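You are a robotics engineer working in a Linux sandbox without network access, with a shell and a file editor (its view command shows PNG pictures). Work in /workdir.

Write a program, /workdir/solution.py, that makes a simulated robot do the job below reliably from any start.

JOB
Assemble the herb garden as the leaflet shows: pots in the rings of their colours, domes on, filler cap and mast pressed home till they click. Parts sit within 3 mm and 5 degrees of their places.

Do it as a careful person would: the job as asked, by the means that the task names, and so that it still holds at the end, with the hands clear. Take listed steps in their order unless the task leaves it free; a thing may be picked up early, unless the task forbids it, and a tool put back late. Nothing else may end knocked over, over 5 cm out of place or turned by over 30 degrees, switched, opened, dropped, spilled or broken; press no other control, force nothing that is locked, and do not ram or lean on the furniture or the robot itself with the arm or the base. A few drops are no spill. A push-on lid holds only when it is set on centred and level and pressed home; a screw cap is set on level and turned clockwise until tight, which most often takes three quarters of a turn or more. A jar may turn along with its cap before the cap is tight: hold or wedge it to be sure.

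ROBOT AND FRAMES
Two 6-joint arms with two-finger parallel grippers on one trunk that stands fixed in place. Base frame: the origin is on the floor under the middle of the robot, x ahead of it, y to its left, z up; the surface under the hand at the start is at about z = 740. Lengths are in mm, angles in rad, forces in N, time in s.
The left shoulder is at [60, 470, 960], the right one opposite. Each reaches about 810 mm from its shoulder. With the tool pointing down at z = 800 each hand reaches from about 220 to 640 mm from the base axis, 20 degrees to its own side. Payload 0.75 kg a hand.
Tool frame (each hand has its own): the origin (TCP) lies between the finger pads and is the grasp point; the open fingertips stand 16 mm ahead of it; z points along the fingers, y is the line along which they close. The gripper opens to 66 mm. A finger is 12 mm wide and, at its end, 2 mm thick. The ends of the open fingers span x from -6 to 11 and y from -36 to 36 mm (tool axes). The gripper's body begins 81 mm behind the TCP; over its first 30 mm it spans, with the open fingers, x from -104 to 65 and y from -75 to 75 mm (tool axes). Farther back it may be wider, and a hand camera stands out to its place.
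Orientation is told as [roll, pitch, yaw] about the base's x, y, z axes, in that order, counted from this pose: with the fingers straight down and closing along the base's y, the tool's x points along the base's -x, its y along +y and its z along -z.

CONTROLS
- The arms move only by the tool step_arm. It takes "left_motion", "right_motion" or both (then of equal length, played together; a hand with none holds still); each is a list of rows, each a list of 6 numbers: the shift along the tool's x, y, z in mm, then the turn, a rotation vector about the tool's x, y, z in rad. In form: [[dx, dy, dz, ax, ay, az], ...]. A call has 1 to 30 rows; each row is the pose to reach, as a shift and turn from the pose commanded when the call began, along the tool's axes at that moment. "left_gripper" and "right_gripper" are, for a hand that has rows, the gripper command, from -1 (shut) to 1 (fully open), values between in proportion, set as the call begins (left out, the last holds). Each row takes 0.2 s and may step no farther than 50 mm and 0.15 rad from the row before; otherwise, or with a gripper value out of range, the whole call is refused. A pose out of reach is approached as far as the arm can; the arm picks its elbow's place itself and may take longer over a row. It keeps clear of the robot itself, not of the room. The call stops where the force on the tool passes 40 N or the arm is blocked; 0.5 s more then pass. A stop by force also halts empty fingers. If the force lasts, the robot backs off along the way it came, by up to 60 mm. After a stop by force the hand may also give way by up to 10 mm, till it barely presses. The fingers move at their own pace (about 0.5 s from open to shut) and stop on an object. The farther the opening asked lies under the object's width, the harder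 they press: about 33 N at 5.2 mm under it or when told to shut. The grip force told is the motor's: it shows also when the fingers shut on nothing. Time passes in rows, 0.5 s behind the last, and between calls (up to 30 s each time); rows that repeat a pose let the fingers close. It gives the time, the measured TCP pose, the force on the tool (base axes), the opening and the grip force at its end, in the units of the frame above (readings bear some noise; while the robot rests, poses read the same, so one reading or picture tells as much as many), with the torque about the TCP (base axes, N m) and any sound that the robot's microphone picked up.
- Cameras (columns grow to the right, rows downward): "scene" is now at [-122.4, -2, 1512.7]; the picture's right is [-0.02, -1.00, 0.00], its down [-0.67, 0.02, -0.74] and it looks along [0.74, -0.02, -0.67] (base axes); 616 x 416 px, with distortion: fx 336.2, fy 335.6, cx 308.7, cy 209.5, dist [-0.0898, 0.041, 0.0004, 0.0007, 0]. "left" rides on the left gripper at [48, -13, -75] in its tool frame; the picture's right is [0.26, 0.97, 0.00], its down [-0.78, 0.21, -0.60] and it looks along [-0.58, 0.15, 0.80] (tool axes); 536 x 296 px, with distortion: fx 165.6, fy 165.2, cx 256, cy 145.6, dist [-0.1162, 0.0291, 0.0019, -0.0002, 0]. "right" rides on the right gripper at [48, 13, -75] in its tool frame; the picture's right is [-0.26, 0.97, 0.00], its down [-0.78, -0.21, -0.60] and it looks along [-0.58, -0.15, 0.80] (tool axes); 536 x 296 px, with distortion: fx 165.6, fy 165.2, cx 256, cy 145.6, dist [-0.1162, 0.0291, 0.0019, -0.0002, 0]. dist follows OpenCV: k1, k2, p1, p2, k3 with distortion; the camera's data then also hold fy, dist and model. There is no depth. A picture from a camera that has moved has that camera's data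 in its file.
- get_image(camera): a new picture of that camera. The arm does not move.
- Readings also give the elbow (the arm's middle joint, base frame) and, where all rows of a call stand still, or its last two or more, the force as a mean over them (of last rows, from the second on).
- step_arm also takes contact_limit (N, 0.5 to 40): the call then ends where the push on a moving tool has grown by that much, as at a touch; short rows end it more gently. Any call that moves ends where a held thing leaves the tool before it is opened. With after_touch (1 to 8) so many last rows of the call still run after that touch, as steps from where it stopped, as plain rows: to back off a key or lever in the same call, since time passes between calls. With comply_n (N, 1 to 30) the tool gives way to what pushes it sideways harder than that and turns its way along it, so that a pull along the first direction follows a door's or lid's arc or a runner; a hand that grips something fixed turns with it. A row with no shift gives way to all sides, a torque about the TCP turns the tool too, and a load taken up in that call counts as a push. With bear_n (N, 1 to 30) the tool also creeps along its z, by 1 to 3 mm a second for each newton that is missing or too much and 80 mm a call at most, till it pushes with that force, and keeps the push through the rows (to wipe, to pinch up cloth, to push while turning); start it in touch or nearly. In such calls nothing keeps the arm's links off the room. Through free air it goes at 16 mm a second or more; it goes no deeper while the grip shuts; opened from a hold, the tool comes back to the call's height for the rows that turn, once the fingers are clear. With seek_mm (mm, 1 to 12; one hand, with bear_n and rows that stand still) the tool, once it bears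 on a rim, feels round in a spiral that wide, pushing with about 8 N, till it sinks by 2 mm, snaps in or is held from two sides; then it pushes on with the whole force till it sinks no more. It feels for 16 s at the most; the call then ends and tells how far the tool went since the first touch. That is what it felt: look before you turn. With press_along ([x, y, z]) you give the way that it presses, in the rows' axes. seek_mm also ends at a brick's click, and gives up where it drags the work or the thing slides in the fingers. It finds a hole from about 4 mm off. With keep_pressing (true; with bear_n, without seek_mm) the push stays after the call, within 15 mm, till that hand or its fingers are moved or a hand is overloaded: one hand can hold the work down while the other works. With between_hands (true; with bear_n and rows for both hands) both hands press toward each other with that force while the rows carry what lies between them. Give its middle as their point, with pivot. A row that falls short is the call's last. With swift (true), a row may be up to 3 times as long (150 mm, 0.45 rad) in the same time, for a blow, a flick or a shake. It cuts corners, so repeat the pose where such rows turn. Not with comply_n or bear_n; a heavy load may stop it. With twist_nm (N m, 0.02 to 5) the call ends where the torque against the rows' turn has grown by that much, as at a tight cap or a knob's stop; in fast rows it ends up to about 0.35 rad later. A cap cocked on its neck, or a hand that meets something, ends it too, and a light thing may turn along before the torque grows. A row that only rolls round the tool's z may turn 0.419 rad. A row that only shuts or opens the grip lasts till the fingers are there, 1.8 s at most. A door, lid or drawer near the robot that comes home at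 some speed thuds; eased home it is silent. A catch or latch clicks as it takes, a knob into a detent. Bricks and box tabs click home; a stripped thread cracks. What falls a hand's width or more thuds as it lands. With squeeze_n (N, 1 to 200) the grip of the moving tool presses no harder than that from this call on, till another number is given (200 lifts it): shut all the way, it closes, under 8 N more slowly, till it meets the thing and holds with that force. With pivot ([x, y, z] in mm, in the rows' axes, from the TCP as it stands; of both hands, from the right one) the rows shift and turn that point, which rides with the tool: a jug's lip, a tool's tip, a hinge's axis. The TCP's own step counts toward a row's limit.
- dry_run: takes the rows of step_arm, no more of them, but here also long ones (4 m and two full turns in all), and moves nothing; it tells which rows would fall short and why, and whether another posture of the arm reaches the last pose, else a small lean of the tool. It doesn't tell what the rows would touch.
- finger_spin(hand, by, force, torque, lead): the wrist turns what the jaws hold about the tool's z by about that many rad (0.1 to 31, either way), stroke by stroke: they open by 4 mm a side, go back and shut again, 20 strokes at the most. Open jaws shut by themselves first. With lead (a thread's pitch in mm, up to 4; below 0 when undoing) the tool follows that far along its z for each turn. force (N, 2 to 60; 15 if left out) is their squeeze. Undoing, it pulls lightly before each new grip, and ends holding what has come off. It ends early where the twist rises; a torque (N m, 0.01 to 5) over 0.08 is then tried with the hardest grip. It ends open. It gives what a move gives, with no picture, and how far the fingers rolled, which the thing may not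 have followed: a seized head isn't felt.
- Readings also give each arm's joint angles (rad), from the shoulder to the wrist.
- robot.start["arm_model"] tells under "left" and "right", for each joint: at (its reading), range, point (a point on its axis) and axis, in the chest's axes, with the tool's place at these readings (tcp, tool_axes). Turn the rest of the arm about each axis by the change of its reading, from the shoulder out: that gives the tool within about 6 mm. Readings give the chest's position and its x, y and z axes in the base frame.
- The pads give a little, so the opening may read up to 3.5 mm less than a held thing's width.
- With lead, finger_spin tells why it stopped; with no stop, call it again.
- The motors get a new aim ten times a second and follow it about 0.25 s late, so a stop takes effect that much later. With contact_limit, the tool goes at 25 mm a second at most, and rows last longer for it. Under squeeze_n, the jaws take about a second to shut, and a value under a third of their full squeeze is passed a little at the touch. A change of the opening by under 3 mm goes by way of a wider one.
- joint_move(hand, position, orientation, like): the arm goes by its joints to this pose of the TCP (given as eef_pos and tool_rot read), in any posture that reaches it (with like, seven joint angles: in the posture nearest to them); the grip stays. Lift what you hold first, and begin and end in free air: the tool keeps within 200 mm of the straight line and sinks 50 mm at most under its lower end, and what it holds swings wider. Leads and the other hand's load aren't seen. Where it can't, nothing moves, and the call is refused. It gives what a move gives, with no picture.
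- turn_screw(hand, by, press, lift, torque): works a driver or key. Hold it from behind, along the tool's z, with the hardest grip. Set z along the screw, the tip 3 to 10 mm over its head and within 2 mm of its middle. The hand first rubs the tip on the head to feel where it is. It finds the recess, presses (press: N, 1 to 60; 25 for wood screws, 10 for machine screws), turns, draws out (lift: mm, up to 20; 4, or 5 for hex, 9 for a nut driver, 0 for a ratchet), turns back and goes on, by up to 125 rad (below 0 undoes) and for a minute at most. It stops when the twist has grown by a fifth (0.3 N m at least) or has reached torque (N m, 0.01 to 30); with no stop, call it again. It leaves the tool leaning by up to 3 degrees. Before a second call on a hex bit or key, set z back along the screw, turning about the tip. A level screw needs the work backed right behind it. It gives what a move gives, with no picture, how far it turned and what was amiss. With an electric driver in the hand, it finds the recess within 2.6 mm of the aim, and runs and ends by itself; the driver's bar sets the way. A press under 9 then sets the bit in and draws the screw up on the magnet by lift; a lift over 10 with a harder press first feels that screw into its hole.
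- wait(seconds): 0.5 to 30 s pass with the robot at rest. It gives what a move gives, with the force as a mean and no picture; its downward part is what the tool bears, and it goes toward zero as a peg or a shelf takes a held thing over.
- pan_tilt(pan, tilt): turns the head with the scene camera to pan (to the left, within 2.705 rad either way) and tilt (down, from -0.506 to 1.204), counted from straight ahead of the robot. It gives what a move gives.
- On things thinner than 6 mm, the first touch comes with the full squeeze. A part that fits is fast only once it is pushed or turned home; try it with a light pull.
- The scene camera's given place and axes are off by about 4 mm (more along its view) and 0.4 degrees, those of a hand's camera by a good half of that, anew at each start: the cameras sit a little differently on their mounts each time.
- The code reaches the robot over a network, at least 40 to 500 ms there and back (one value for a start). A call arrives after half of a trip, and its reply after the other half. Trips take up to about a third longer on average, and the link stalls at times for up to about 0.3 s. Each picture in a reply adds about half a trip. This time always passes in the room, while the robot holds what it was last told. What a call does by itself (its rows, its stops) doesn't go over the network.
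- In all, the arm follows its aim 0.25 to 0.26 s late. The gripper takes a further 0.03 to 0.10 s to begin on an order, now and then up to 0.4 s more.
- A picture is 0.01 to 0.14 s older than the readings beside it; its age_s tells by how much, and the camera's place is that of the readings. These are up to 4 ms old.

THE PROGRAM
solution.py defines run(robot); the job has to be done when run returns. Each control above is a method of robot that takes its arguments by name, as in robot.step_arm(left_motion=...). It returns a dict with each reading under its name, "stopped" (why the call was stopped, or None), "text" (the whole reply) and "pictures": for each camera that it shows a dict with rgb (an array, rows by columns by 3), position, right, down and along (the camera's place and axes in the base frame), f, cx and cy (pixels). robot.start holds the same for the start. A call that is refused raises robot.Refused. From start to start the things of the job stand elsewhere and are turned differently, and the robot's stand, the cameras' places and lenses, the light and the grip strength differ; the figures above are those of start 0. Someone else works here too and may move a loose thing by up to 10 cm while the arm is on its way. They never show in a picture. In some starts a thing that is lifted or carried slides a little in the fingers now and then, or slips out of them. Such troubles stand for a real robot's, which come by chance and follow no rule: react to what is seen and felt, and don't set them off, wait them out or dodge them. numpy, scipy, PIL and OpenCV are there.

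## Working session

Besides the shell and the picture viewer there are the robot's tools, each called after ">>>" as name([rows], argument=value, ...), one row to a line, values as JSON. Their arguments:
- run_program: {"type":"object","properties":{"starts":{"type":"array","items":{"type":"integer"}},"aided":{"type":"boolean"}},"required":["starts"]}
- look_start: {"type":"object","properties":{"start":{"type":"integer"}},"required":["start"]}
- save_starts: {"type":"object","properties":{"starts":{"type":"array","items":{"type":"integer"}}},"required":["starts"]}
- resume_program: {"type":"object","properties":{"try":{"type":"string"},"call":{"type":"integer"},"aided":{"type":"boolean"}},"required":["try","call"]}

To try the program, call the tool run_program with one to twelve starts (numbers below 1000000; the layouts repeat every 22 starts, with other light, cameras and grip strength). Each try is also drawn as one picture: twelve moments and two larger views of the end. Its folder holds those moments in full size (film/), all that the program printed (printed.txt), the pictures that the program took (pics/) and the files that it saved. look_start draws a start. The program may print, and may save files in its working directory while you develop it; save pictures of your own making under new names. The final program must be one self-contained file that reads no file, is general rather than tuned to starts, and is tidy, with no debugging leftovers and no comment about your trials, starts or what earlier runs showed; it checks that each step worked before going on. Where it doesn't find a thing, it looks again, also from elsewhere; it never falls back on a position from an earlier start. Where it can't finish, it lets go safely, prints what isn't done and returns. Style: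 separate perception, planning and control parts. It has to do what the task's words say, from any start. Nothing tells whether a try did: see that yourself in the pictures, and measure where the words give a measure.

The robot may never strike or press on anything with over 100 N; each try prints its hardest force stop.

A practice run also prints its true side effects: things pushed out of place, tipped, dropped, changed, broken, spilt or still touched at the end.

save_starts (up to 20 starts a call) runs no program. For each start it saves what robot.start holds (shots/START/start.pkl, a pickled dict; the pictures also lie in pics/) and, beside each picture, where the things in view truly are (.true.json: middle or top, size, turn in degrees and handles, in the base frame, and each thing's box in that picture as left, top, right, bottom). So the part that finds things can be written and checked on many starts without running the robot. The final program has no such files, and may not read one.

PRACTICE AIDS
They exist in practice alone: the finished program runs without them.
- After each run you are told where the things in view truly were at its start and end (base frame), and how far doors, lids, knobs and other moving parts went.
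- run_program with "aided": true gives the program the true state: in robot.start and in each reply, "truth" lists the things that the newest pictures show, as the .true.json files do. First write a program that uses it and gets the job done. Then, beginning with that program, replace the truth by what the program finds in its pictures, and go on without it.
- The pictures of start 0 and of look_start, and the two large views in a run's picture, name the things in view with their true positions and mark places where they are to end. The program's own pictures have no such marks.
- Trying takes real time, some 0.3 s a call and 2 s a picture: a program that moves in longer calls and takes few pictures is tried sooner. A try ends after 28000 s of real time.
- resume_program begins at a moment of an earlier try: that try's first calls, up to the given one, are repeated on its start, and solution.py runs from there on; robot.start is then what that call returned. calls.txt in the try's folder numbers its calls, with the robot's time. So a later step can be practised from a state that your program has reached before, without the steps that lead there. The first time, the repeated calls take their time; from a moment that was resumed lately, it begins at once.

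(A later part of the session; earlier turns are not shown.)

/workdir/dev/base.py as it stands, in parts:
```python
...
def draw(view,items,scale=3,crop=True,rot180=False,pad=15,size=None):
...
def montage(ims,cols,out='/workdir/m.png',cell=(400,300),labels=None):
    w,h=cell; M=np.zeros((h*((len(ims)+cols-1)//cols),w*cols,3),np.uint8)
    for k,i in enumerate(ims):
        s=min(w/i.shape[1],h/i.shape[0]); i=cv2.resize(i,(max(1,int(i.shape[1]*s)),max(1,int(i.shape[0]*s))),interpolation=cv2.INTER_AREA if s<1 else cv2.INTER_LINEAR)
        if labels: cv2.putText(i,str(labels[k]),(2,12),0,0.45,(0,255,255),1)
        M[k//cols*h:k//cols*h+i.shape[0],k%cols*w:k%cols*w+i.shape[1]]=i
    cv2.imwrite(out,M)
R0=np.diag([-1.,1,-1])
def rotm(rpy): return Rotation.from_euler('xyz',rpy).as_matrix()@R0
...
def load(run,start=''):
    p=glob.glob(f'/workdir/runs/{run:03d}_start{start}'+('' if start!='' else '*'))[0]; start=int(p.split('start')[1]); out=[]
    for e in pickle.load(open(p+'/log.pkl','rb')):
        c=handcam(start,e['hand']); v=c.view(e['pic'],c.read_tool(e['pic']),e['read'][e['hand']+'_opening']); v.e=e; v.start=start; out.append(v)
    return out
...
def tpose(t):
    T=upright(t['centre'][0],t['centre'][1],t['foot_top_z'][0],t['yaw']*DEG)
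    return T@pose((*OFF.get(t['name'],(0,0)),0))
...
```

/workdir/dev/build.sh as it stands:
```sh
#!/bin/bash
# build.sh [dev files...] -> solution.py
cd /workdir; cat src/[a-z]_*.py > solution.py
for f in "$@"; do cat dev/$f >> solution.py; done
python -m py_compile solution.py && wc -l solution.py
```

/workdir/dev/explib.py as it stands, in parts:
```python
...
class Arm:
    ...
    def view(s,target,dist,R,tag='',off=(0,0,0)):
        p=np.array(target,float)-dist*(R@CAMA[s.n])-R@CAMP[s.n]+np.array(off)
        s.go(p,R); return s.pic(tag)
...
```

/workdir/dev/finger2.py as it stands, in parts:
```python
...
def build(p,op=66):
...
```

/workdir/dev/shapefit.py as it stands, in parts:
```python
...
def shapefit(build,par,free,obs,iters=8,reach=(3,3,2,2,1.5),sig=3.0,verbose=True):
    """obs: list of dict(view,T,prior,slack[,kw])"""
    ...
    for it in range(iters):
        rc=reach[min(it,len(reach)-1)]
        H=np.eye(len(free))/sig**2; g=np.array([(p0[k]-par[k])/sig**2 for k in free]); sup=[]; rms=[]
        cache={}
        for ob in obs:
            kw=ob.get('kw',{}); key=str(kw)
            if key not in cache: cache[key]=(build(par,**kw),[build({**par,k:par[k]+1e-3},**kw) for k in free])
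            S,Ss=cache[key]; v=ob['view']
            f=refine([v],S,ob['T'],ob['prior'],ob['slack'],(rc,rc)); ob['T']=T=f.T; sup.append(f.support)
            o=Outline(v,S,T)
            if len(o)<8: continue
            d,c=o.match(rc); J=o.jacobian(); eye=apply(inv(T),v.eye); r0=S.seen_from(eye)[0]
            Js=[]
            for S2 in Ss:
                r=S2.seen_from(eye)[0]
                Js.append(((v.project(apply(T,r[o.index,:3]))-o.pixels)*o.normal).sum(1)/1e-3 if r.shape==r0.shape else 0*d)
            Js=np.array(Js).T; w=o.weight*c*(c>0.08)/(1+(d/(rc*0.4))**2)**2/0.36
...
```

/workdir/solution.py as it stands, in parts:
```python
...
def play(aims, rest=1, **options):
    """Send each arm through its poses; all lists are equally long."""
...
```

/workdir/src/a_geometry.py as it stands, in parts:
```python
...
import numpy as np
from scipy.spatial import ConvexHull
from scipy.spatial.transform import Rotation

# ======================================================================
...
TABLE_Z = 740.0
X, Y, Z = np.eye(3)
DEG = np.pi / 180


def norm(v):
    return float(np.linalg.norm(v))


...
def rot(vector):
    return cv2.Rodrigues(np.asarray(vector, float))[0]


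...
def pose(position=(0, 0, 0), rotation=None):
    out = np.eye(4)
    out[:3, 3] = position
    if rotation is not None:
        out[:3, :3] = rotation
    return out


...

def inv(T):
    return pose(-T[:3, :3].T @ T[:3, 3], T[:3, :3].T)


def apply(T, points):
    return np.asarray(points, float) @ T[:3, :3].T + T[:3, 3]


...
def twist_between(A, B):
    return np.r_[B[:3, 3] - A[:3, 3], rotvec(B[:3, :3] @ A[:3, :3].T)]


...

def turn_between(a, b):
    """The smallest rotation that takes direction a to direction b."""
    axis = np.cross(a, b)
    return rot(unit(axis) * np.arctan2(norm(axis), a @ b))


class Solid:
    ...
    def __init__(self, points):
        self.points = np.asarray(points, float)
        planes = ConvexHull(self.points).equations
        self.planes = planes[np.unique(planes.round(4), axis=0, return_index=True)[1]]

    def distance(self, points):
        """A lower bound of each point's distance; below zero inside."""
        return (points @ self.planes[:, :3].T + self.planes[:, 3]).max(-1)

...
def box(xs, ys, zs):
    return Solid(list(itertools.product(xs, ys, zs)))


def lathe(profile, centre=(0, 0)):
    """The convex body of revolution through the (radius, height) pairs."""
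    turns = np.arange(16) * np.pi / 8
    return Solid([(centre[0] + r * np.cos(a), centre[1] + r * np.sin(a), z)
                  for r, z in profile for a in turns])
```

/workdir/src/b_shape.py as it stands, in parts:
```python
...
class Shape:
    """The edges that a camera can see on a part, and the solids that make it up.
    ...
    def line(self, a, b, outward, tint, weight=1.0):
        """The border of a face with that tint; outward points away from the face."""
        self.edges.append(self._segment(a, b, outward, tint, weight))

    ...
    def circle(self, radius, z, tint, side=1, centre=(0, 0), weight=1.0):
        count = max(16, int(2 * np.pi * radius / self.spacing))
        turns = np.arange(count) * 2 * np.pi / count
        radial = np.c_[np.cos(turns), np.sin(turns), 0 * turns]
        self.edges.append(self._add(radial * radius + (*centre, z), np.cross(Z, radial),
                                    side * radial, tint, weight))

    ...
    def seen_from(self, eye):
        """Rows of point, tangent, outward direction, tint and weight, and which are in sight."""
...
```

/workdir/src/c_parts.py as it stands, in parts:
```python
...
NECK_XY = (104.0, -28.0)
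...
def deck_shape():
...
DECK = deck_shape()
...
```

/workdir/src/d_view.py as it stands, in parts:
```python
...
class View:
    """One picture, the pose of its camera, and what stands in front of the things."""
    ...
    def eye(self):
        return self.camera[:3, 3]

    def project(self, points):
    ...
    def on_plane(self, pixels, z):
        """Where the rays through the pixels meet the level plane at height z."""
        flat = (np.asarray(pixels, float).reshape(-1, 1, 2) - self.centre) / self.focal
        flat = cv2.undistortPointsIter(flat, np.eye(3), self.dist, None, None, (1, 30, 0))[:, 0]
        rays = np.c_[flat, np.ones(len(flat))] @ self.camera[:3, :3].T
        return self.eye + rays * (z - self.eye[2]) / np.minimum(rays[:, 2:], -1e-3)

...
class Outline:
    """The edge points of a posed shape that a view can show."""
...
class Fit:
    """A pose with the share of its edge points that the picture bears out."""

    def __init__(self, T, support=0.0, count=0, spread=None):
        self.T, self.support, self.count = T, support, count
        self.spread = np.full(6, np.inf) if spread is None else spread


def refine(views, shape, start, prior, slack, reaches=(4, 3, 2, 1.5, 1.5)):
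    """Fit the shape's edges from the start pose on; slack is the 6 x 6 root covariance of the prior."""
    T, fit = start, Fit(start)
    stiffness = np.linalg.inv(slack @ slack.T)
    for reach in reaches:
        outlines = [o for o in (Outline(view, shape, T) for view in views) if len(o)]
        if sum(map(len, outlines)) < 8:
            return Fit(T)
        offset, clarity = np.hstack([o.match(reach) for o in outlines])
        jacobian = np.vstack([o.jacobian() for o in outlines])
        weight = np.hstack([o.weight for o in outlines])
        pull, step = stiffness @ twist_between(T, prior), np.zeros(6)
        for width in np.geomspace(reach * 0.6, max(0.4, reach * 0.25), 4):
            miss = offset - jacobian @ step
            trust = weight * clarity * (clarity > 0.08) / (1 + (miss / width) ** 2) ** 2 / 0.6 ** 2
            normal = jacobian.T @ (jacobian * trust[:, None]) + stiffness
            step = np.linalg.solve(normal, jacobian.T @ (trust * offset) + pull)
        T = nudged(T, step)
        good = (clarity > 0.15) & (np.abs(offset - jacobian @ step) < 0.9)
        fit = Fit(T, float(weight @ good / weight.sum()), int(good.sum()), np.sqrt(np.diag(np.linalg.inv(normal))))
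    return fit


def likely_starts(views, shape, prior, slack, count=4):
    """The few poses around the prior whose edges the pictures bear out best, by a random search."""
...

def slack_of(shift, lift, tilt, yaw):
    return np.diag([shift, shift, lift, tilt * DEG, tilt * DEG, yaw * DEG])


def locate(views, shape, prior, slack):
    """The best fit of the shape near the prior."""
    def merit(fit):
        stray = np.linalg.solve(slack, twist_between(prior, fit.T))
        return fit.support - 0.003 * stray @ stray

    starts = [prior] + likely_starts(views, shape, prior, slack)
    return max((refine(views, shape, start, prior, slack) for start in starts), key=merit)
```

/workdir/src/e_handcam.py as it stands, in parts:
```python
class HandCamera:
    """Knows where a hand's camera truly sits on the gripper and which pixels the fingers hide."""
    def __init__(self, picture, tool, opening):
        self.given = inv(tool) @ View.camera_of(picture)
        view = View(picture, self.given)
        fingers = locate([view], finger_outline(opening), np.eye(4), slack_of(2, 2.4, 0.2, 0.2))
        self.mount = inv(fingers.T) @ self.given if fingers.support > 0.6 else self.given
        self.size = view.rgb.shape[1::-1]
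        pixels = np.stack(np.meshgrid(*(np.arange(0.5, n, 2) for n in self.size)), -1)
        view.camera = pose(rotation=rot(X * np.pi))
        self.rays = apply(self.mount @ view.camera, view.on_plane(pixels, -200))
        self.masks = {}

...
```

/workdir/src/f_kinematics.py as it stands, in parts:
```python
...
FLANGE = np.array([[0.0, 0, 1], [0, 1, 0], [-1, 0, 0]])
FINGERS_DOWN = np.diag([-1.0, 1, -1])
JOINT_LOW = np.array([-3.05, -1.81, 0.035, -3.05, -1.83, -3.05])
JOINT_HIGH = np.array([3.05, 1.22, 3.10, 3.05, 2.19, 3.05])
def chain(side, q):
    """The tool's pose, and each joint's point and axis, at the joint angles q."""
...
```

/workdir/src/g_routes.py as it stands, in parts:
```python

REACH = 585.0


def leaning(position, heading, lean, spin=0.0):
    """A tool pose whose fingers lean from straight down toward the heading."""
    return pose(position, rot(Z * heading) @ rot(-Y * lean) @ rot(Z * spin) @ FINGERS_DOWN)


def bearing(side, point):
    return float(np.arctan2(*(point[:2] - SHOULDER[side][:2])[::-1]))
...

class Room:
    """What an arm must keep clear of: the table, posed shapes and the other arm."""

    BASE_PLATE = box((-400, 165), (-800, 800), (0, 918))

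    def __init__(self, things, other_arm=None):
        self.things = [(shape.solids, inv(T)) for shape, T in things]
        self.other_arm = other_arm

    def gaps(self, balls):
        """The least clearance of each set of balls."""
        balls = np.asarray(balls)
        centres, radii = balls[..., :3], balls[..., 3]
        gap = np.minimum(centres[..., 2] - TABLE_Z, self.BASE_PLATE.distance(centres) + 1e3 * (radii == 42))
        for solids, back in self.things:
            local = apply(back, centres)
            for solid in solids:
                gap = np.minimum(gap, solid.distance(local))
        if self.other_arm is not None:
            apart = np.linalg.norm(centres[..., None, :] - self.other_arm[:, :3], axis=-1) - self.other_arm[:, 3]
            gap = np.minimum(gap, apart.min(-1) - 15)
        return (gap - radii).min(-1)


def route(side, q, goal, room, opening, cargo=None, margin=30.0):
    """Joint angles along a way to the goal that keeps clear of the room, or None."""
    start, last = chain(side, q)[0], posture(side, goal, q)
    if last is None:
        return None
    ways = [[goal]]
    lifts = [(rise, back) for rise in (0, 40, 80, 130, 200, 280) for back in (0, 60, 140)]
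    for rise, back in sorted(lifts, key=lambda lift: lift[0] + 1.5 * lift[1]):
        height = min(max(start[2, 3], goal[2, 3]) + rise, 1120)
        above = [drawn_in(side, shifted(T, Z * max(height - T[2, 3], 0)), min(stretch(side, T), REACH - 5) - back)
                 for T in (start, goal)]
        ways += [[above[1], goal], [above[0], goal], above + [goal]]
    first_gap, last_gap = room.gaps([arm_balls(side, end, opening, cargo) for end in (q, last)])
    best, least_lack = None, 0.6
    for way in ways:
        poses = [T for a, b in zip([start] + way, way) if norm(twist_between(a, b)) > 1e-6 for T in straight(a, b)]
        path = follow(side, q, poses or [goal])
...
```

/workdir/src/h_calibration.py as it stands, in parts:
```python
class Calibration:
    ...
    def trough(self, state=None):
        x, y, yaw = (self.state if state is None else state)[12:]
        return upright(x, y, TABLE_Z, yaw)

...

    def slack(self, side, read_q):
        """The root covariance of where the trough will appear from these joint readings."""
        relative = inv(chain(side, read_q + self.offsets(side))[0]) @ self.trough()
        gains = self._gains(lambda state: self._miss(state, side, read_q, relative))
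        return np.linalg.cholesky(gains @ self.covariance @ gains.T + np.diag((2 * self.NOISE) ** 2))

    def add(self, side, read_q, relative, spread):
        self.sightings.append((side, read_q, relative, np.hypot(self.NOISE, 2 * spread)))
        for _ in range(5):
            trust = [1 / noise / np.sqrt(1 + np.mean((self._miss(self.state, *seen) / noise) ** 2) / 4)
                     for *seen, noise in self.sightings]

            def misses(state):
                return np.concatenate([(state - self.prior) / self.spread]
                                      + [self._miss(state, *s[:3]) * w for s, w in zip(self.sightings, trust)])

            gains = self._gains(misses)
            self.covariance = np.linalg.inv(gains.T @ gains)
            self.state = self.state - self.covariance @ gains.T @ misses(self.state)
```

```bash
cd /workdir/dev; cat > q5.py <<'E'
from base import *
np.set_printoptions(precision=1,suppress=True,linewidth=200,formatter={'float':lambda x:'%6.1f'%x})
h='right'
L=pickle.load(open(f'../runs/011_start10/log.pkl','rb'))
cmd=None; q0=None
for c in L['calls'][:30]:
    o=c['out']; a=c['args']
    T=pose(o[h+'_eef_pos'],rotm(o[h+'_tool_rot'])); qr=np.delete(o[h+'_joint angles'],2)
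    if c['name']=='joint_move' and a['hand']==h: cmd=pose(a['position'],R0)
    elif c['name']=='step_arm' and h+'_motion' in a:
        r=np.array(a[h+'_motion'][-1]); A=cmd[:3,:3]
        cmd=pose(cmd[:3,3]+A@r[:3],rot(A@r[3:])@cmd[:3,:3])
        if len(a[h+'_motion'])>8 or q0 is None: q0=qr; T0=T; c0=cmd
        k=np.array([1,1,1,1000,1000,1000])
        print('cmd',twist_between(c0,cmd)*k,'read',twist_between(T0,T)*k,'joints',(qr-q0)*1000, 'fk-read',(twist_between(T,chain(h,qr)[0])*k)[:3])
print(L['calls'][8]['out']['text'])
E
python q5.py
```

```text
cmd [   0.0    0.0    0.0    0.0    0.0    0.0] read [   0.0    0.0    0.0    0.0    0.0    0.0] joints [   0.0    0.0    0.0    0.0    0.0    0.0] fk-read [   0.2    0.5   -0.1]
cmd [  -2.9   -2.5  -65.3   -6.4   14.6   -7.3] read [  -0.7    0.8  -60.6    5.2    1.5   -1.9] joints [   0.0   80.0  103.0    4.0 -188.0    1.0] fk-read [   0.7    0.3   -0.4]
cmd [  -2.9   -2.5  -65.3   -6.4   14.6   -7.3] read [  -0.9    0.7  -61.5    5.0    2.9   -2.5] joints [   0.0   80.0  105.0    5.0 -188.0    1.0] fk-read [   0.4    0.0   -0.2]
cmd [  -2.9   -2.5  -65.3   -6.4   14.6   -7.3] read [  -1.1    0.6  -61.9    5.0    2.9   -2.5] joints [   0.0   82.0  105.0    5.0 -188.0    1.0] fk-read [   0.6    0.0   -0.8]
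cmd [  -2.9   -2.5  -65.3   -6.4   14.6   -7.3] read [  -1.2    0.8  -62.3    3.5    4.2   -2.5] joints [   0.0   82.0  105.0    5.0 -188.0    1.0] fk-read [   0.7   -0.2   -0.4]
cmd [  -3.4   -3.1  -65.6   -9.5   17.1   -7.3] read [  -1.4    0.7  -62.6    3.5    4.2   -2.5] joints [   2.0   82.0  105.0    5.0 -188.0    1.0] fk-read [   0.1    0.6   -0.1]
cmd [  -3.9   -3.6  -65.9  -12.6   19.7   -7.3] read [  -2.2    0.6  -63.0    2.2    8.8   -3.2] joints [   2.0   82.0  107.0   12.0 -186.0    0.0] fk-read [  -0.4    0.4   -0.6]
cmd [  -4.3   -4.2  -66.3  -15.6   22.3   -7.3] read [  -2.4   -0.9  -63.8   -5.1    7.9   -3.8] joints [   2.0   82.0  107.0    0.0 -181.0    6.0] fk-read [   0.3    0.3   -0.2]
cmd [  -4.8   -4.7  -66.6  -18.7   24.8   -7.3] read [  -3.2   -1.0  -64.0   -4.5   13.3   -3.7] joints [   2.0   82.0  107.0    5.0 -178.0    5.0] fk-read [   0.3    0.4   -0.2]
cmd [  -4.3   -4.2  -66.3  -15.6   22.3   -7.3] read [  -3.3   -1.1  -64.2   -4.5   13.3   -3.7] joints [   2.0   82.0  107.0    5.0 -178.0    5.0] fk-read [   0.4    0.5   -0.0]
cmd [  -3.9   -3.6  -65.9  -12.6   19.7   -7.3] read [  -3.6   -1.4  -64.4   -7.5   15.9   -3.7] joints [   2.0   84.0  107.0    5.0 -174.0    5.0] fk-read [   0.1    0.1   -1.1]
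cmd [  -3.4   -3.1  -65.6   -9.5   17.1   -7.3] read [  -2.4   -0.6  -64.0   -5.1    7.9   -3.8] joints [   4.0   84.0  107.0   -1.0 -183.0    8.0] fk-read [  -0.2    0.7   -0.8]
cmd [  -2.9   -2.5  -65.3   -6.4   14.6   -7.3] read [  -2.6   -0.5  -64.2   -3.9    9.3   -5.9] joints [   4.0   84.0  107.0    0.0 -183.0    8.0] fk-read [  -0.1    0.7   -0.6]
cmd [  -2.5   -2.0  -64.9   -3.3   12.0   -7.3] read [  -2.6   -0.4  -64.2   -3.9    9.3   -3.9] joints [   4.0   84.0  107.0    0.0 -183.0    8.0] fk-read [  -0.1    0.6   -0.6]
cmd [  -2.0   -1.4  -64.6   -0.3    9.5   -7.3] read [  -1.1    1.7  -62.8    8.3   -1.1   -3.9] joints [   4.0   84.0  107.0    0.0 -199.0    8.0] fk-read [   0.3    0.7   -0.7]
cmd [  -1.5   -0.9  -64.2    2.8    6.9   -7.3] read [  -1.2    1.7  -63.0    8.3   -1.1   -3.9] joints [   4.0   84.0  107.0    0.0 -199.0    8.0] fk-read [   0.4    0.7   -0.5]
cmd [  -2.9   -2.5  -65.3   -6.4   14.6   -7.3] read [  -2.0    1.8  -63.5    7.0    3.6   -5.6] joints [   4.0   84.0  107.0    4.0 -195.0    8.0] fk-read [   0.3    0.4   -0.3]
cmd [  -2.4   -1.9  -57.8    5.1    5.0   -7.2] read [  -2.5    0.2  -64.0   -2.8    6.0   -6.7] joints [   4.0   84.0  107.0   -1.0 -186.0   12.0] fk-read [   0.2    0.4   -0.6]
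cmd [  -2.0   -1.4  -50.3   16.6   -4.6   -7.2] read [  -2.9    0.5  -63.7   -4.0    4.6   -7.6] joints [   5.0   84.0  107.0   -5.0 -185.0   15.0] fk-read [   0.5   -0.1   -1.0]
cmd [  -2.9   -2.5  -65.3   -6.4   14.6   -7.3] read [  -2.9    0.4  -63.6   -2.8    6.0   -6.7] joints [   5.0   84.0  107.0   -5.0 -185.0   15.0] fk-read [   0.5    0.0   -1.1]
cmd [  -2.0   -1.4  -50.3   16.6   -4.6   -7.2] read [  -3.0    1.2  -63.6    1.4    4.8   -5.9] joints [   5.0   82.0  107.0    0.0 -188.0   12.0] fk-read [   0.6    0.1    0.2]
cmd [  -2.9   -2.5  -65.3   -6.4   14.6   -7.3] read [  -2.8    1.2  -63.5    0.2    3.4   -2.7] joints [   5.0   82.0  107.0   -1.0 -190.0   10.0] fk-read [   0.7    0.3    0.3]
cmd [  -4.0   -3.8  -67.0  -10.3   17.8   -7.3] read [  -3.7    1.7  -63.5    3.2    6.8   -2.7] joints [   5.0   84.0  108.0    5.0 -190.0    6.0] fk-read [   0.8   -0.1   -1.1]
cmd [  -5.0   -5.0  -68.7  -14.1   21.0   -7.3] read [  -5.0   -0.3  -66.0   -2.2   11.4   -0.7] joints [   5.0   84.0  115.0    5.0 -188.0    5.0] fk-read [   0.3   -0.1   -1.1]
cmd [  -6.1   -6.3  -70.4  -18.0   24.2   -7.3] read [  -6.2   -2.0  -68.6   -6.3   11.2    0.1] joints [   5.0   84.0  122.0    4.0 -193.0    5.0] fk-read [   0.7    0.4   -0.5]
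cmd [  -7.2   -7.6  -72.2  -21.8   27.4   -7.4] read [  -6.9   -1.6  -69.0   -4.8   16.0    0.1] joints [   5.0   84.0  124.0   11.0 -193.0    0.0] fk-read [   0.4    0.0   -0.8]
cmd [  -8.2   -8.8  -73.9  -25.6   30.6   -7.4] read [  -7.7   -4.5  -71.7  -15.9   16.9    0.2] joints [   5.0   84.0  131.0    0.0 -193.0    3.0] fk-read [   0.6    0.3   -0.5]
cmd [  -7.2   -7.6  -72.2  -21.8   27.4   -7.4] read [  -8.4   -5.2  -72.5  -19.7   20.1    0.2] joints [   5.0   84.0  131.0    0.0 -186.0    5.0] fk-read [   0.5   -0.0   -0.2]
time_s: 17.6
left_eef_pos: [339.9, 469.8, 1022.7]
left_tool_rot: [0.0, 0.028, 0.003]
left_contact_force: [1.7, 0.1, 1.0]
left_wrist_torque: [-0.01, -0.02, 0.01]
left_opening: 66.0
left_gripper_force: 0.1
left_joint angles: [0.0, -0.232, 0.0, 1.948, 0.0, 1.456, 0.003]
left_elbow: [47.7, 470.7, 1268.6]
right_eef_pos: [378.8, -90.4, 896.6]
right_tool_rot: [0.006, -0.429, 0.866]
right_contact_force: [0.5, -0.2, 0.0]
right_wrist_torque: [0.06, -0.08, 0.04]
right_opening: 66.1
right_gripper_force: 0.0
right_joint angles: [0.871, 0.321, 0.0, 1.765, 0.01, 0.627, -0.003]
right_elbow: [159.3, -354.7, 1224.4]
right joints allow a turn about the tool's z of: [2.967, -2.967]
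chest position: [0.0, -0.0, 960.0]
chest axes: [[1.0, 0.0, 0.0], [0.0, 1.0, 0.0], [0.0, 0.0, 1.0]]
head pan, tilt: [-0.086, 0.925]
```

```bash
cd /workdir/dev; cat >> base.py <<'E'
NAMES = {'herb trough': 'trough', 'pot deck': 'deck', 'grow lamp': 'lamp', 'lamp mast': 'mast', 'mast holder': 'holder', 'float gauge': 'float', 'filler cap': 'cap', 'basil pot': 'green', 'thyme pot': 'yellow', 'sage pot': 'purple', 'seedling dome': 'dome'}
def tposes(truth):
    out={}; k=0
    for t in truth or []:
        n=NAMES.get(t['name'])
        if n is None: continue
        if n=='dome': n='dome%d'%k; k+=1
        out[n]=tpose(t)
    return out
def deg(t): return np.r_[t[:3],t[3:]/DEG]
def views(run,start):
    L=pickle.load(open(f'/workdir/runs/{run:03d}_start{start}/log.pkl','rb')); out=[]; cams={}
    for e in L['views']:
        if e['hand']=='scene': v=View(e['pic'])
        else:
            h=e['hand']
            if h not in cams:
                c=HandCamera.__new__(HandCamera); c.mount=e['mount']; w=View(e['pic'],pose(rotation=rot(X*np.pi))); c.size=w.rgb.shape[1::-1]
                px=np.stack(np.meshgrid(*(np.arange(0.5,n,2) for n in c.size)),-1); c.rays=apply(c.mount@w.camera,w.on_plane(px,-200)); c.masks={}; cams[h]=c
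            v=cams[h].view(e['pic'],e['tool'],e['opening'])
        v.e=e; v.tag=e['tag']; v.hand=e['hand']; v.W=tposes(e['truth']); v.start=start; out.append(v)
    return out
def crop(v,p,r,scale=4):
    c=v.project(np.array(p,float)); k=max(8,int(r*v.focal[0]/norm(v.eye-p))); x,y=np.rint(c).astype(int)
    im=np.pad(v.rgb.astype(np.uint8),((400,400),(400,400),(0,0)))[np.clip(y,-200,500)+400-k:np.clip(y,-200,500)+400+k,np.clip(x,-200,700)+400-k:np.clip(x,-200,700)+400+k,::-1]
    im=cv2.resize(im,None,fx=scale,fy=scale,interpolation=cv2.INTER_CUBIC)
    return im if v.hand=='scene' else im[::-1,::-1].copy()
E
cat > q6.py <<'E'
from base import *
V=views(10,10); W=V[0].W; ims=[];lab=[]
P={'float':(40,55),'cap':(8,30),'green':(35,50),'purple':(35,50),'yellow':(35,50),'dome0':(20,38),'dome1':(20,38),'dome2':(20,38),'mast':(205,45)}
for i,v in enumerate(V):
    if v.tag in P: ims.append(crop(v,apply(W[v.tag],(0,0,P[v.tag][0])),P[v.tag][1])); lab.append('%d %s'%(i,v.tag))
print(lab); montage(ims,6,cell=(260,260),labels=lab)
E
python q6.py
```

```text
['28 float', '29 float', '30 float', '31 cap', '32 cap', '33 dome1', '34 dome2', '35 dome2', '36 mast', '37 mast', '38 mast', '39 mast']
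```

View /workdir/m.png

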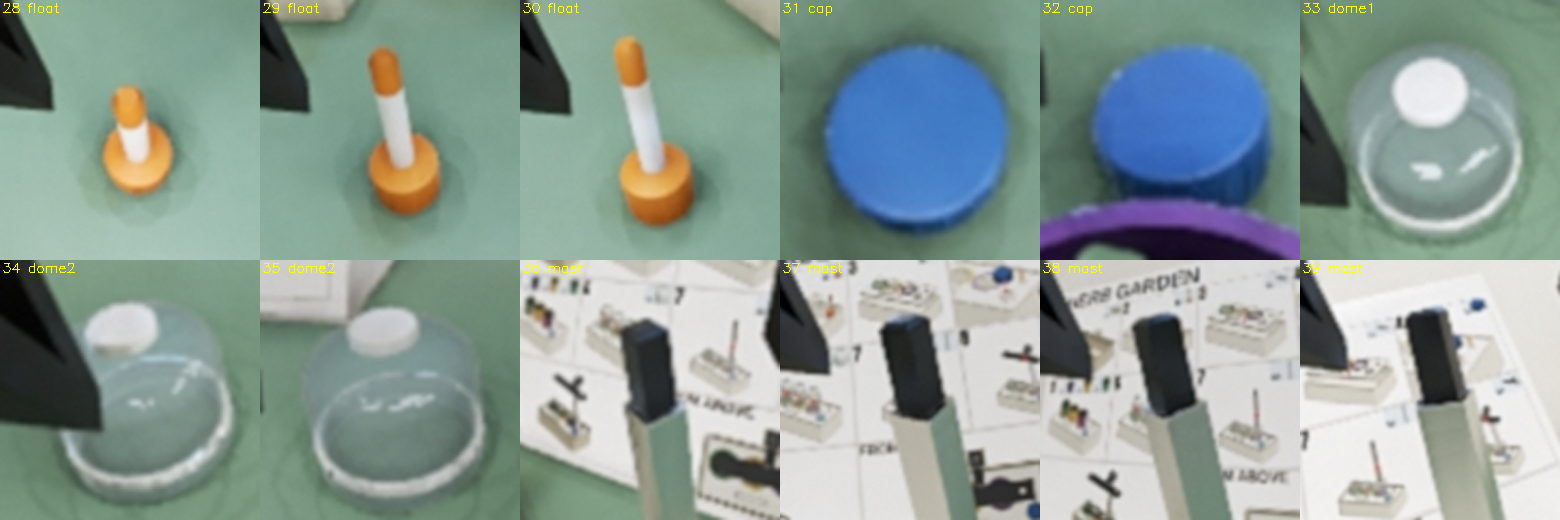

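```bash
cd /workdir
cd src; python - <<'E'
s=open('d_view.py').read()
s=s.replace('''    """A pose with the share of its edge points that the picture bears out."""

    def __init__(self, T, support=0.0, count=0, spread=None):
        self.T, self.support, self.count = T, support, count
        self.spread = np.full(6, np.inf) if spread is None else spread
''','''    """A pose, its root covariance, and the share and number of edge points that bear it out."""

    def __init__(self, T, slack, support=0.0, count=0):
        self.T, self.slack, self.support, self.count = T, slack, support, count

    def carrying(self, relative, play):
        """What to expect of a thing that sits on this one, with some play."""
        T = self.T @ relative
        lever = np.eye(6)
        lever[:3, 3:] = np.cross(T[:3, 3] - self.T[:3, 3], np.eye(3))
        slack = lever @ self.slack
        return Fit(T, np.linalg.cholesky(slack @ slack.T + play @ play.T))
''')
s=s.replace('''def refine(views, shape, start, prior, slack, reaches=(4, 3, 2, 1.5, 1.5)):
    """Fit the shape's edges from the start pose on; slack is the 6 x 6 root covariance of the prior."""
    T, fit = start, Fit(start)
    stiffness = np.linalg.inv(slack @ slack.T)''','''def refine(views, shape, start, prior, reaches=(4, 3, 2, 1.5, 1.5)):
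    """Fit the shape's edges from the start pose on, held loosely to the prior."""
    T, fit = start, prior
    stiffness = np.linalg.inv(prior.slack @ prior.slack.T)''')
s=s.replace("            return Fit(T)\n","            return Fit(prior.T, prior.slack)\n")
s=s.replace("twist_between(T, prior), np","twist_between(T, prior.T), np")
s=s.replace('''        fit = Fit(T, float(weight @ good / weight.sum()), int(good.sum()), np.sqrt(np.diag(np.linalg.inv(normal))))''','''        slack = np.linalg.cholesky(np.linalg.inv(0.3 * normal + 0.7 * stiffness))
        fit = Fit(T, slack, float(weight @ good / weight.sum()), int(good.sum()))''')
s=s.replace('''def locate(views, shape, prior, slack):
    """The best fit of the shape near the prior."""
    def merit(fit):
        stray = np.linalg.solve(slack, twist_between(prior, fit.T))
        return fit.support - 0.003 * stray @ stray

    starts = [prior] + likely_starts(views, shape, prior, slack)
    return max((refine(views, shape, start, prior, slack) for start in starts), key=merit)''','''def locate(views, shape, prior):
    """The best fit of the shape near the prior."""
    def merit(fit):
        stray = np.linalg.solve(prior.slack, twist_between(prior.T, fit.T))
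        return fit.support - 0.003 * stray @ stray

    starts = [prior.T] + likely_starts(views, shape, prior.T, prior.slack)
    return max((refine(views, shape, start, prior) for start in starts), key=merit)''')
open('d_view.py','w').write(s)
s=open('e_handcam.py').read()
s=s.replace("np.eye(4), slack_of(2, 2.4, 0.2, 0.2))","Fit(np.eye(4), slack_of(2, 2.4, 0.2, 0.2)))")
open('e_handcam.py','w').write(s)
s=open('h_calibration.py').read()
s=s.replace('''    def slack(self, side, read_q):
        """The root covariance of where the trough will appear from these joint readings."""''','''    def expected(self, side, read_q):
        """Where the trough should appear from these joint readings."""''')
s=s.replace("        return np.linalg.cholesky(gains @ self.covariance @ gains.T + np.diag((2 * self.NOISE) ** 2))","        covariance = gains @ self.covariance @ gains.T + np.diag((2 * self.NOISE) ** 2)\n        return Fit(self.trough(), np.linalg.cholesky(covariance))")
s=s.replace('''    def add(self, side, read_q, relative, spread):
        self.sightings.append((side, read_q, relative, np.hypot(self.NOISE, 2 * spread)))''','''    def add(self, side, read_q, tool, fit):
        spread = np.hypot(self.NOISE, np.linalg.norm(fit.slack, axis=1))
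        self.sightings.append((side, read_q, inv(tool) @ fit.T, spread))''')
open('h_calibration.py','w').write(s)

s=open('g_routes.py').read()
a=s.index('class Room:'); b=s.index('def route(')
s=s[:a]+'''class Room:
    """What an arm must keep clear of: the table, its own stand, posed shapes and the other arm."""

    STAND = box((-400, 165), (-400, 400), (0, 915))

    def __init__(self, things, other_arm):
        self.things = [(solid, inv(T)) for shape, T in things for solid in shape.solids] + [(self.STAND, np.eye(4))]
        self.other_arm = other_arm[other_arm[:, 3] > 0]

    def gaps(self, balls):
        """The least clearance of each set of balls, up to 50 mm."""
        balls = np.asarray(balls)
        centres, radii = balls[..., :3].reshape(-1, 3), balls[..., 3].ravel()
        gap = np.minimum(centres[:, 2] - TABLE_Z - radii, 50.0)
        for solid, back in self.things:
            local = apply(back, centres)
            near = (np.maximum(solid.low - local, local - solid.high).max(1) < radii + 50).nonzero()
            gap[near] = np.minimum(gap[near], solid.distance(local[near]) - radii[near])
        apart = (cdist(centres, self.other_arm[:, :3]) - self.other_arm[:, 3]).min(1)
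        return np.minimum(gap, apart - radii - 15).reshape(len(balls), -1).min(1)


'''+s[b:]
s=s.replace('''    ways = [[goal]]
''','''    near = norm((goal - start)[:2, 3]) < 60
    ways = [[goal]] if near or min(start[2, 3], goal[2, 3]) > CRUISE_Z else []
''').replace("height = min(max(start[2, 3], goal[2, 3]) + rise, 1120)","height = min(max(start[2, 3], goal[2, 3], 0 if near else CRUISE_Z) + rise, 1120)")
s=s.replace("REACH = 585.0\n","REACH = 585.0\nCRUISE_Z = TABLE_Z + 125\n")
s=s.replace('''def leaning(position, heading, lean, spin=0.0):
    """A tool pose whose fingers lean from straight down toward the heading."""
    return pose(position, rot(Z * heading) @ rot(-Y * lean) @ rot(Z * spin) @ FINGERS_DOWN)


''','')
open('g_routes.py','w').write(s)
s=open('a_geometry.py').read()
s=s.replace("from scipy.spatial import ConvexHull\n","from scipy.spatial import ConvexHull\nfrom scipy.spatial.distance import cdist\n")
s=s.replace('''        planes = ConvexHull''','''        self.low, self.high = self.points.min(0), self.points.max(0)
        planes = ConvexHull''')
s=s.replace('''def inv(T):''','''def leaning(position, heading, lean, spin=0.0):
    """A tool pose whose fingers lean from straight down toward the heading."""
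    return pose(position, rot(Z * heading) @ rot(-Y * lean) @ rot(Z * spin) @ FINGERS_DOWN)


def inv(T):''')
s=s.replace("DEG = np.pi / 180\n","DEG = np.pi / 180\nFINGERS_DOWN = np.diag([-1.0, 1, -1])\n")
s=s.replace('''def turn_between''','''def slack_of(shift, lift, tilt, yaw):
    """The root covariance of a pose from spreads in mm and degrees."""
    return np.diag([shift, shift, lift, tilt * DEG, tilt * DEG, yaw * DEG])


def turn_between''')
open('a_geometry.py','w').write(s)
s=open('d_view.py').read()
s=s.replace('''def slack_of(shift, lift, tilt, yaw):
    return np.diag([shift, shift, lift, tilt * DEG, tilt * DEG, yaw * DEG])


''','')
open('d_view.py','w').write(s)
s=open('f_kinematics.py').read()
s=s.replace("FINGERS_DOWN = np.diag([-1.0, 1, -1])\n","")
open('f_kinematics.py','w').write(s)
E
cd ../dev; cat > q7.py <<'E'
from base import *
V=views(10,10)+views(10,15); ims=[];lab=[]
for i,v in enumerate(V):
    if v.tag in ('deck','trough','lamp'): ims.append(v.rgb.astype(np.uint8)[::-1,::-1,::-1].copy()); lab.append('%d %s'%(i,v.tag))
print(lab); k=[0,2,3,5,8,10,11,12,13,14,15,17]; montage([ims[i] for i in k],3,cell=(536,296),labels=[lab[i] for i in k])
E
python q7.py
```

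```text
['6 deck', '7 deck', '8 deck', '9 deck', '10 deck', '11 deck', '12 deck', '13 lamp', '14 lamp', '15 lamp', '16 lamp', '17 trough', '18 trough', '19 trough', '20 trough', '21 trough', '22 trough', '46 deck', '47 deck', '48 deck', '49 deck', '50 deck', '51 deck', '52 deck', '53 lamp', '54 lamp', '55 trough', '56 trough', '57 trough', '58 trough', '59 trough', '60 trough', '61 trough']
```

View /workdir/m.png

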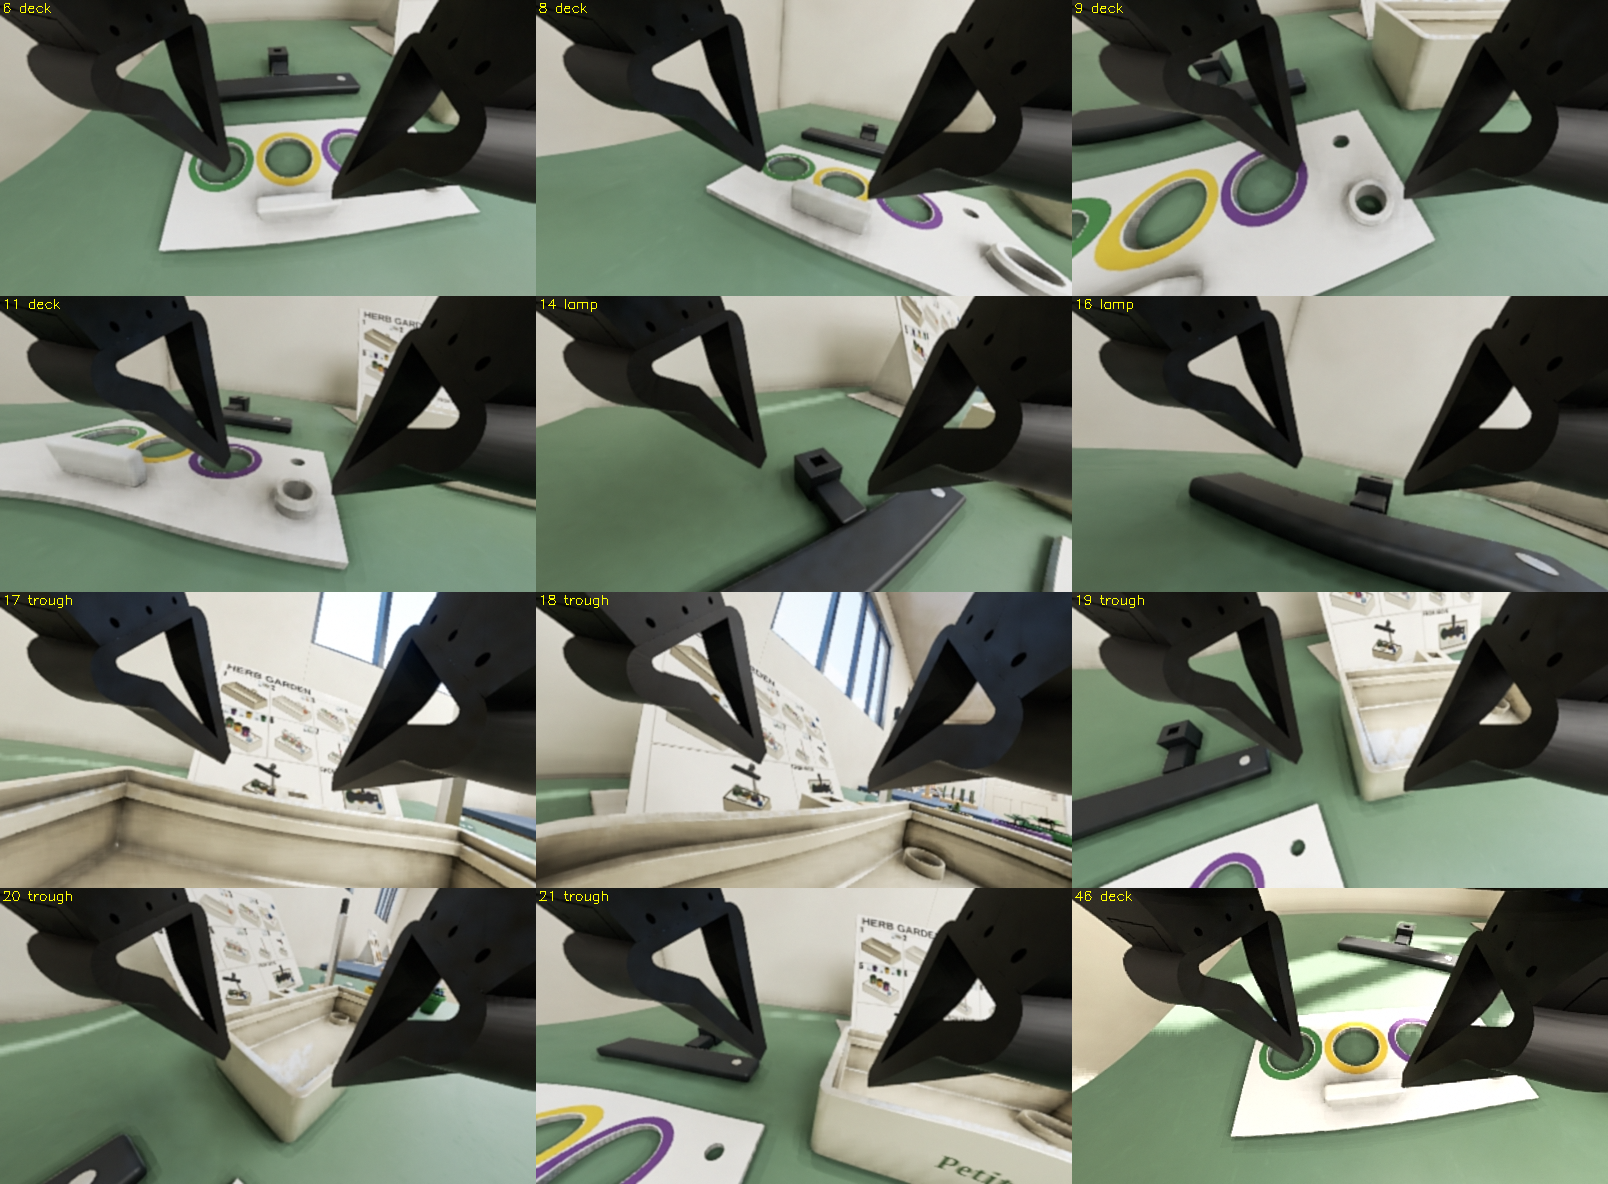

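```bash
cd /workdir/dev; python - <<'E'
s=open('shapefit.py').read()
s=s.replace("refine([v],S,ob['T'],ob['prior'],ob['slack'],(rc,rc))","refine([v],S,ob['T'],Fit(ob['prior'],ob['slack']),(rc,rc))")
s+='''
def gather(V,name,shape,maxd,slack,kw={},minfrac=0.45,minsup=0.45,tag=None):
    obs=[]
    for v in V:
        if v.hand=='scene' or name not in v.W: continue
        P=v.W[name]
        if norm(v.eye-P[:3,3])>maxd or len(Outline(v,shape,P))<minfrac*shape.seen_from(apply(inv(P),v.eye))[1].sum(): continue
        f=locate([v],shape,Fit(P,slack))
        if f.support>minsup: obs.append(dict(view=v,T=f.T,prior=P,slack=slack,kw=kw))
    return sorted(obs,key=lambda o:norm(o['view'].eye-o['T'][:3,3]))
'''
open('shapefit.py','w').write(s)
E
cat > geo4.py <<'E'
from shapefit import *
V=[v for v in views(10,10)+views(10,15)+[v for v in views(10,0) if v.hand=='left'] if v.tag!='cal']
def deck(p):
    S=deck_shape(); S.spacing=3.0; S.solids=[]
    x,y,a,b=p['x'],p['y'],p['a'],p['b']
    def ln(A,B,o,t): S.spacing=norm(np.subtract(A,B))/10.01; S.line(A,B,o,t)
    for s in (1,-1):
        ln((x-a+3,y+s*b,29),(x+a-3,y+s*b,29),s*Y,'any'); ln((x+s*a,y-b+2,29),(x+s*a,y+b-2,29),s*X,'any')
        ln((x-a+3,y+s*b,6),(x+a-3,y+s*b,6),s*Y,'any')
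    S.spacing=p['no']*2*np.pi/30.5; S.circle(p['no'],p['nz'],'any',centre=NECK_XY); S.circle(p['no'],6,'any',centre=NECK_XY)
    S.solids+=[box((x-a,x+a),(y-b,y+b),(6,29)),lathe([(p['no'],6),(p['no'],p['nz'])],NECK_XY)]
    return S
ims=[]
obs=gather(V,'deck',DECK,260,slack_of(4,3,1,1))
par=dict(x=-25,y=-40,a=28,b=6,no=14,nz=18); par=shapefit(deck,par,list(par),obs,iters=12,reach=(5,5,4,4,3,3,2,2,1.5))
ims+=[draw(o['view'],[(deck(par),o['T'])],scale=3,pad=3,rot180=True) for o in obs[:6]]
def lamp(p):
    S=Shape(3.0); y0=-55.5; y1=p['y1']; h=p['h']
    def ln(A,B,o,t,n=8): S.spacing=norm(np.subtract(A,B))/(n+.01); S.line(A,B,o,t)
    def rect(xs,ys,z,t,c,n,m):
        for x,y,s in zip(xs,ys,(-1,1)): ln((x,ys[0]+c,z),(x,ys[1]-c,z),s*X,t,m); ln((xs[0]+c,y,z),(xs[1]-c,y,z),s*Y,t,n)
    e=p['e']; rect((-110+e,110-e),(y0+e,y1-e),h-e,'dark',4,50,10); rect((-110+e,110-e),(y0+e,y1-e),e,'dark',4,50,10)
    w=p['w']; sy=p['sy']; rect((-w,w),(sy-w,sy+w),30,'dark',1,10,10); rect((-w,w),(sy-w,sy+w),p['z0'],'dark',1,10,10)
    k=p['k']; rect((-k,k),(sy-k,sy+k),30,'dark',1,5,5)
    for a,b in itertools.product((1,-1),(1,-1)): ln((a*w,sy+b*w,p['z0']),(a*w,sy+b*w,30),(a,b,0),'dark',10)
    for s in (1,-1): ln((s*p['aw'],y1,p['ah']),(s*p['aw'],sy-w,p['ah']),s*X,'dark',12); ln((s*p['aw'],y1,p['a0']),(s*p['aw'],sy-w,p['a0']),s*X,'dark',12)
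    S.circle(p['br'],h,'bright',centre=(p['bx'],p['by']))
    S.solids+=[box((-110+e,110-e),(y0+e,y1-e),(e,h-e)),box((-w,w),(sy-w,sy+w),(p['z0'],30)),box((-p['aw'],p['aw']),(y1,sy),(p['a0'],p['ah']))]
    return S
par=dict(y1=-15.5,h=12,e=0.8,w=16,sy=39.5,z0=0,k=6.8,aw=11,ah=17,a0=4,br=6,bx=88,by=-35.5)
obs=gather(V,'lamp',lamp(par),300,slack_of(4,3,1,1))
par=shapefit(lamp,par,list(par),obs,iters=12,reach=(4,4,3,3,2,2,1.5))
ims+=[draw(o['view'],[(lamp(par),o['T'])],scale=4,pad=3,rot180=True) for o in obs[:6]]
montage(ims,3,cell=(520,280))
E
python geo4.py
```

```text
x=-25.63(0.13) y=-39.97(0.08) a=29.38(0.13) b=5.53(0.07) no=12.72(0.05) nz=18.01(0.08)
support [0.84 0.88 0.87 0.78 0.82 0.91 0.89 0.84 0.82 0.87 0.86 0.86 0.88 0.86 0.9  0.88] rms 0.22
y1=-17.07(0.44) h=16.25(0.43) e=0.66(0.23) w=16.23(0.07) sy=38.81(0.39) z0=-0.28(0.31) k=6.88(0.09) aw=11.77(0.17) ah=17.06(0.33) a0=0.06(0.47) br=5.87(0.09) bx=87.09(0.43) by=-35.38(0.24)
support [0.65 0.66 0.59 0.68 0.73 0.53 0.77 0.81 0.79 0.66 0.74] rms 0.22
```

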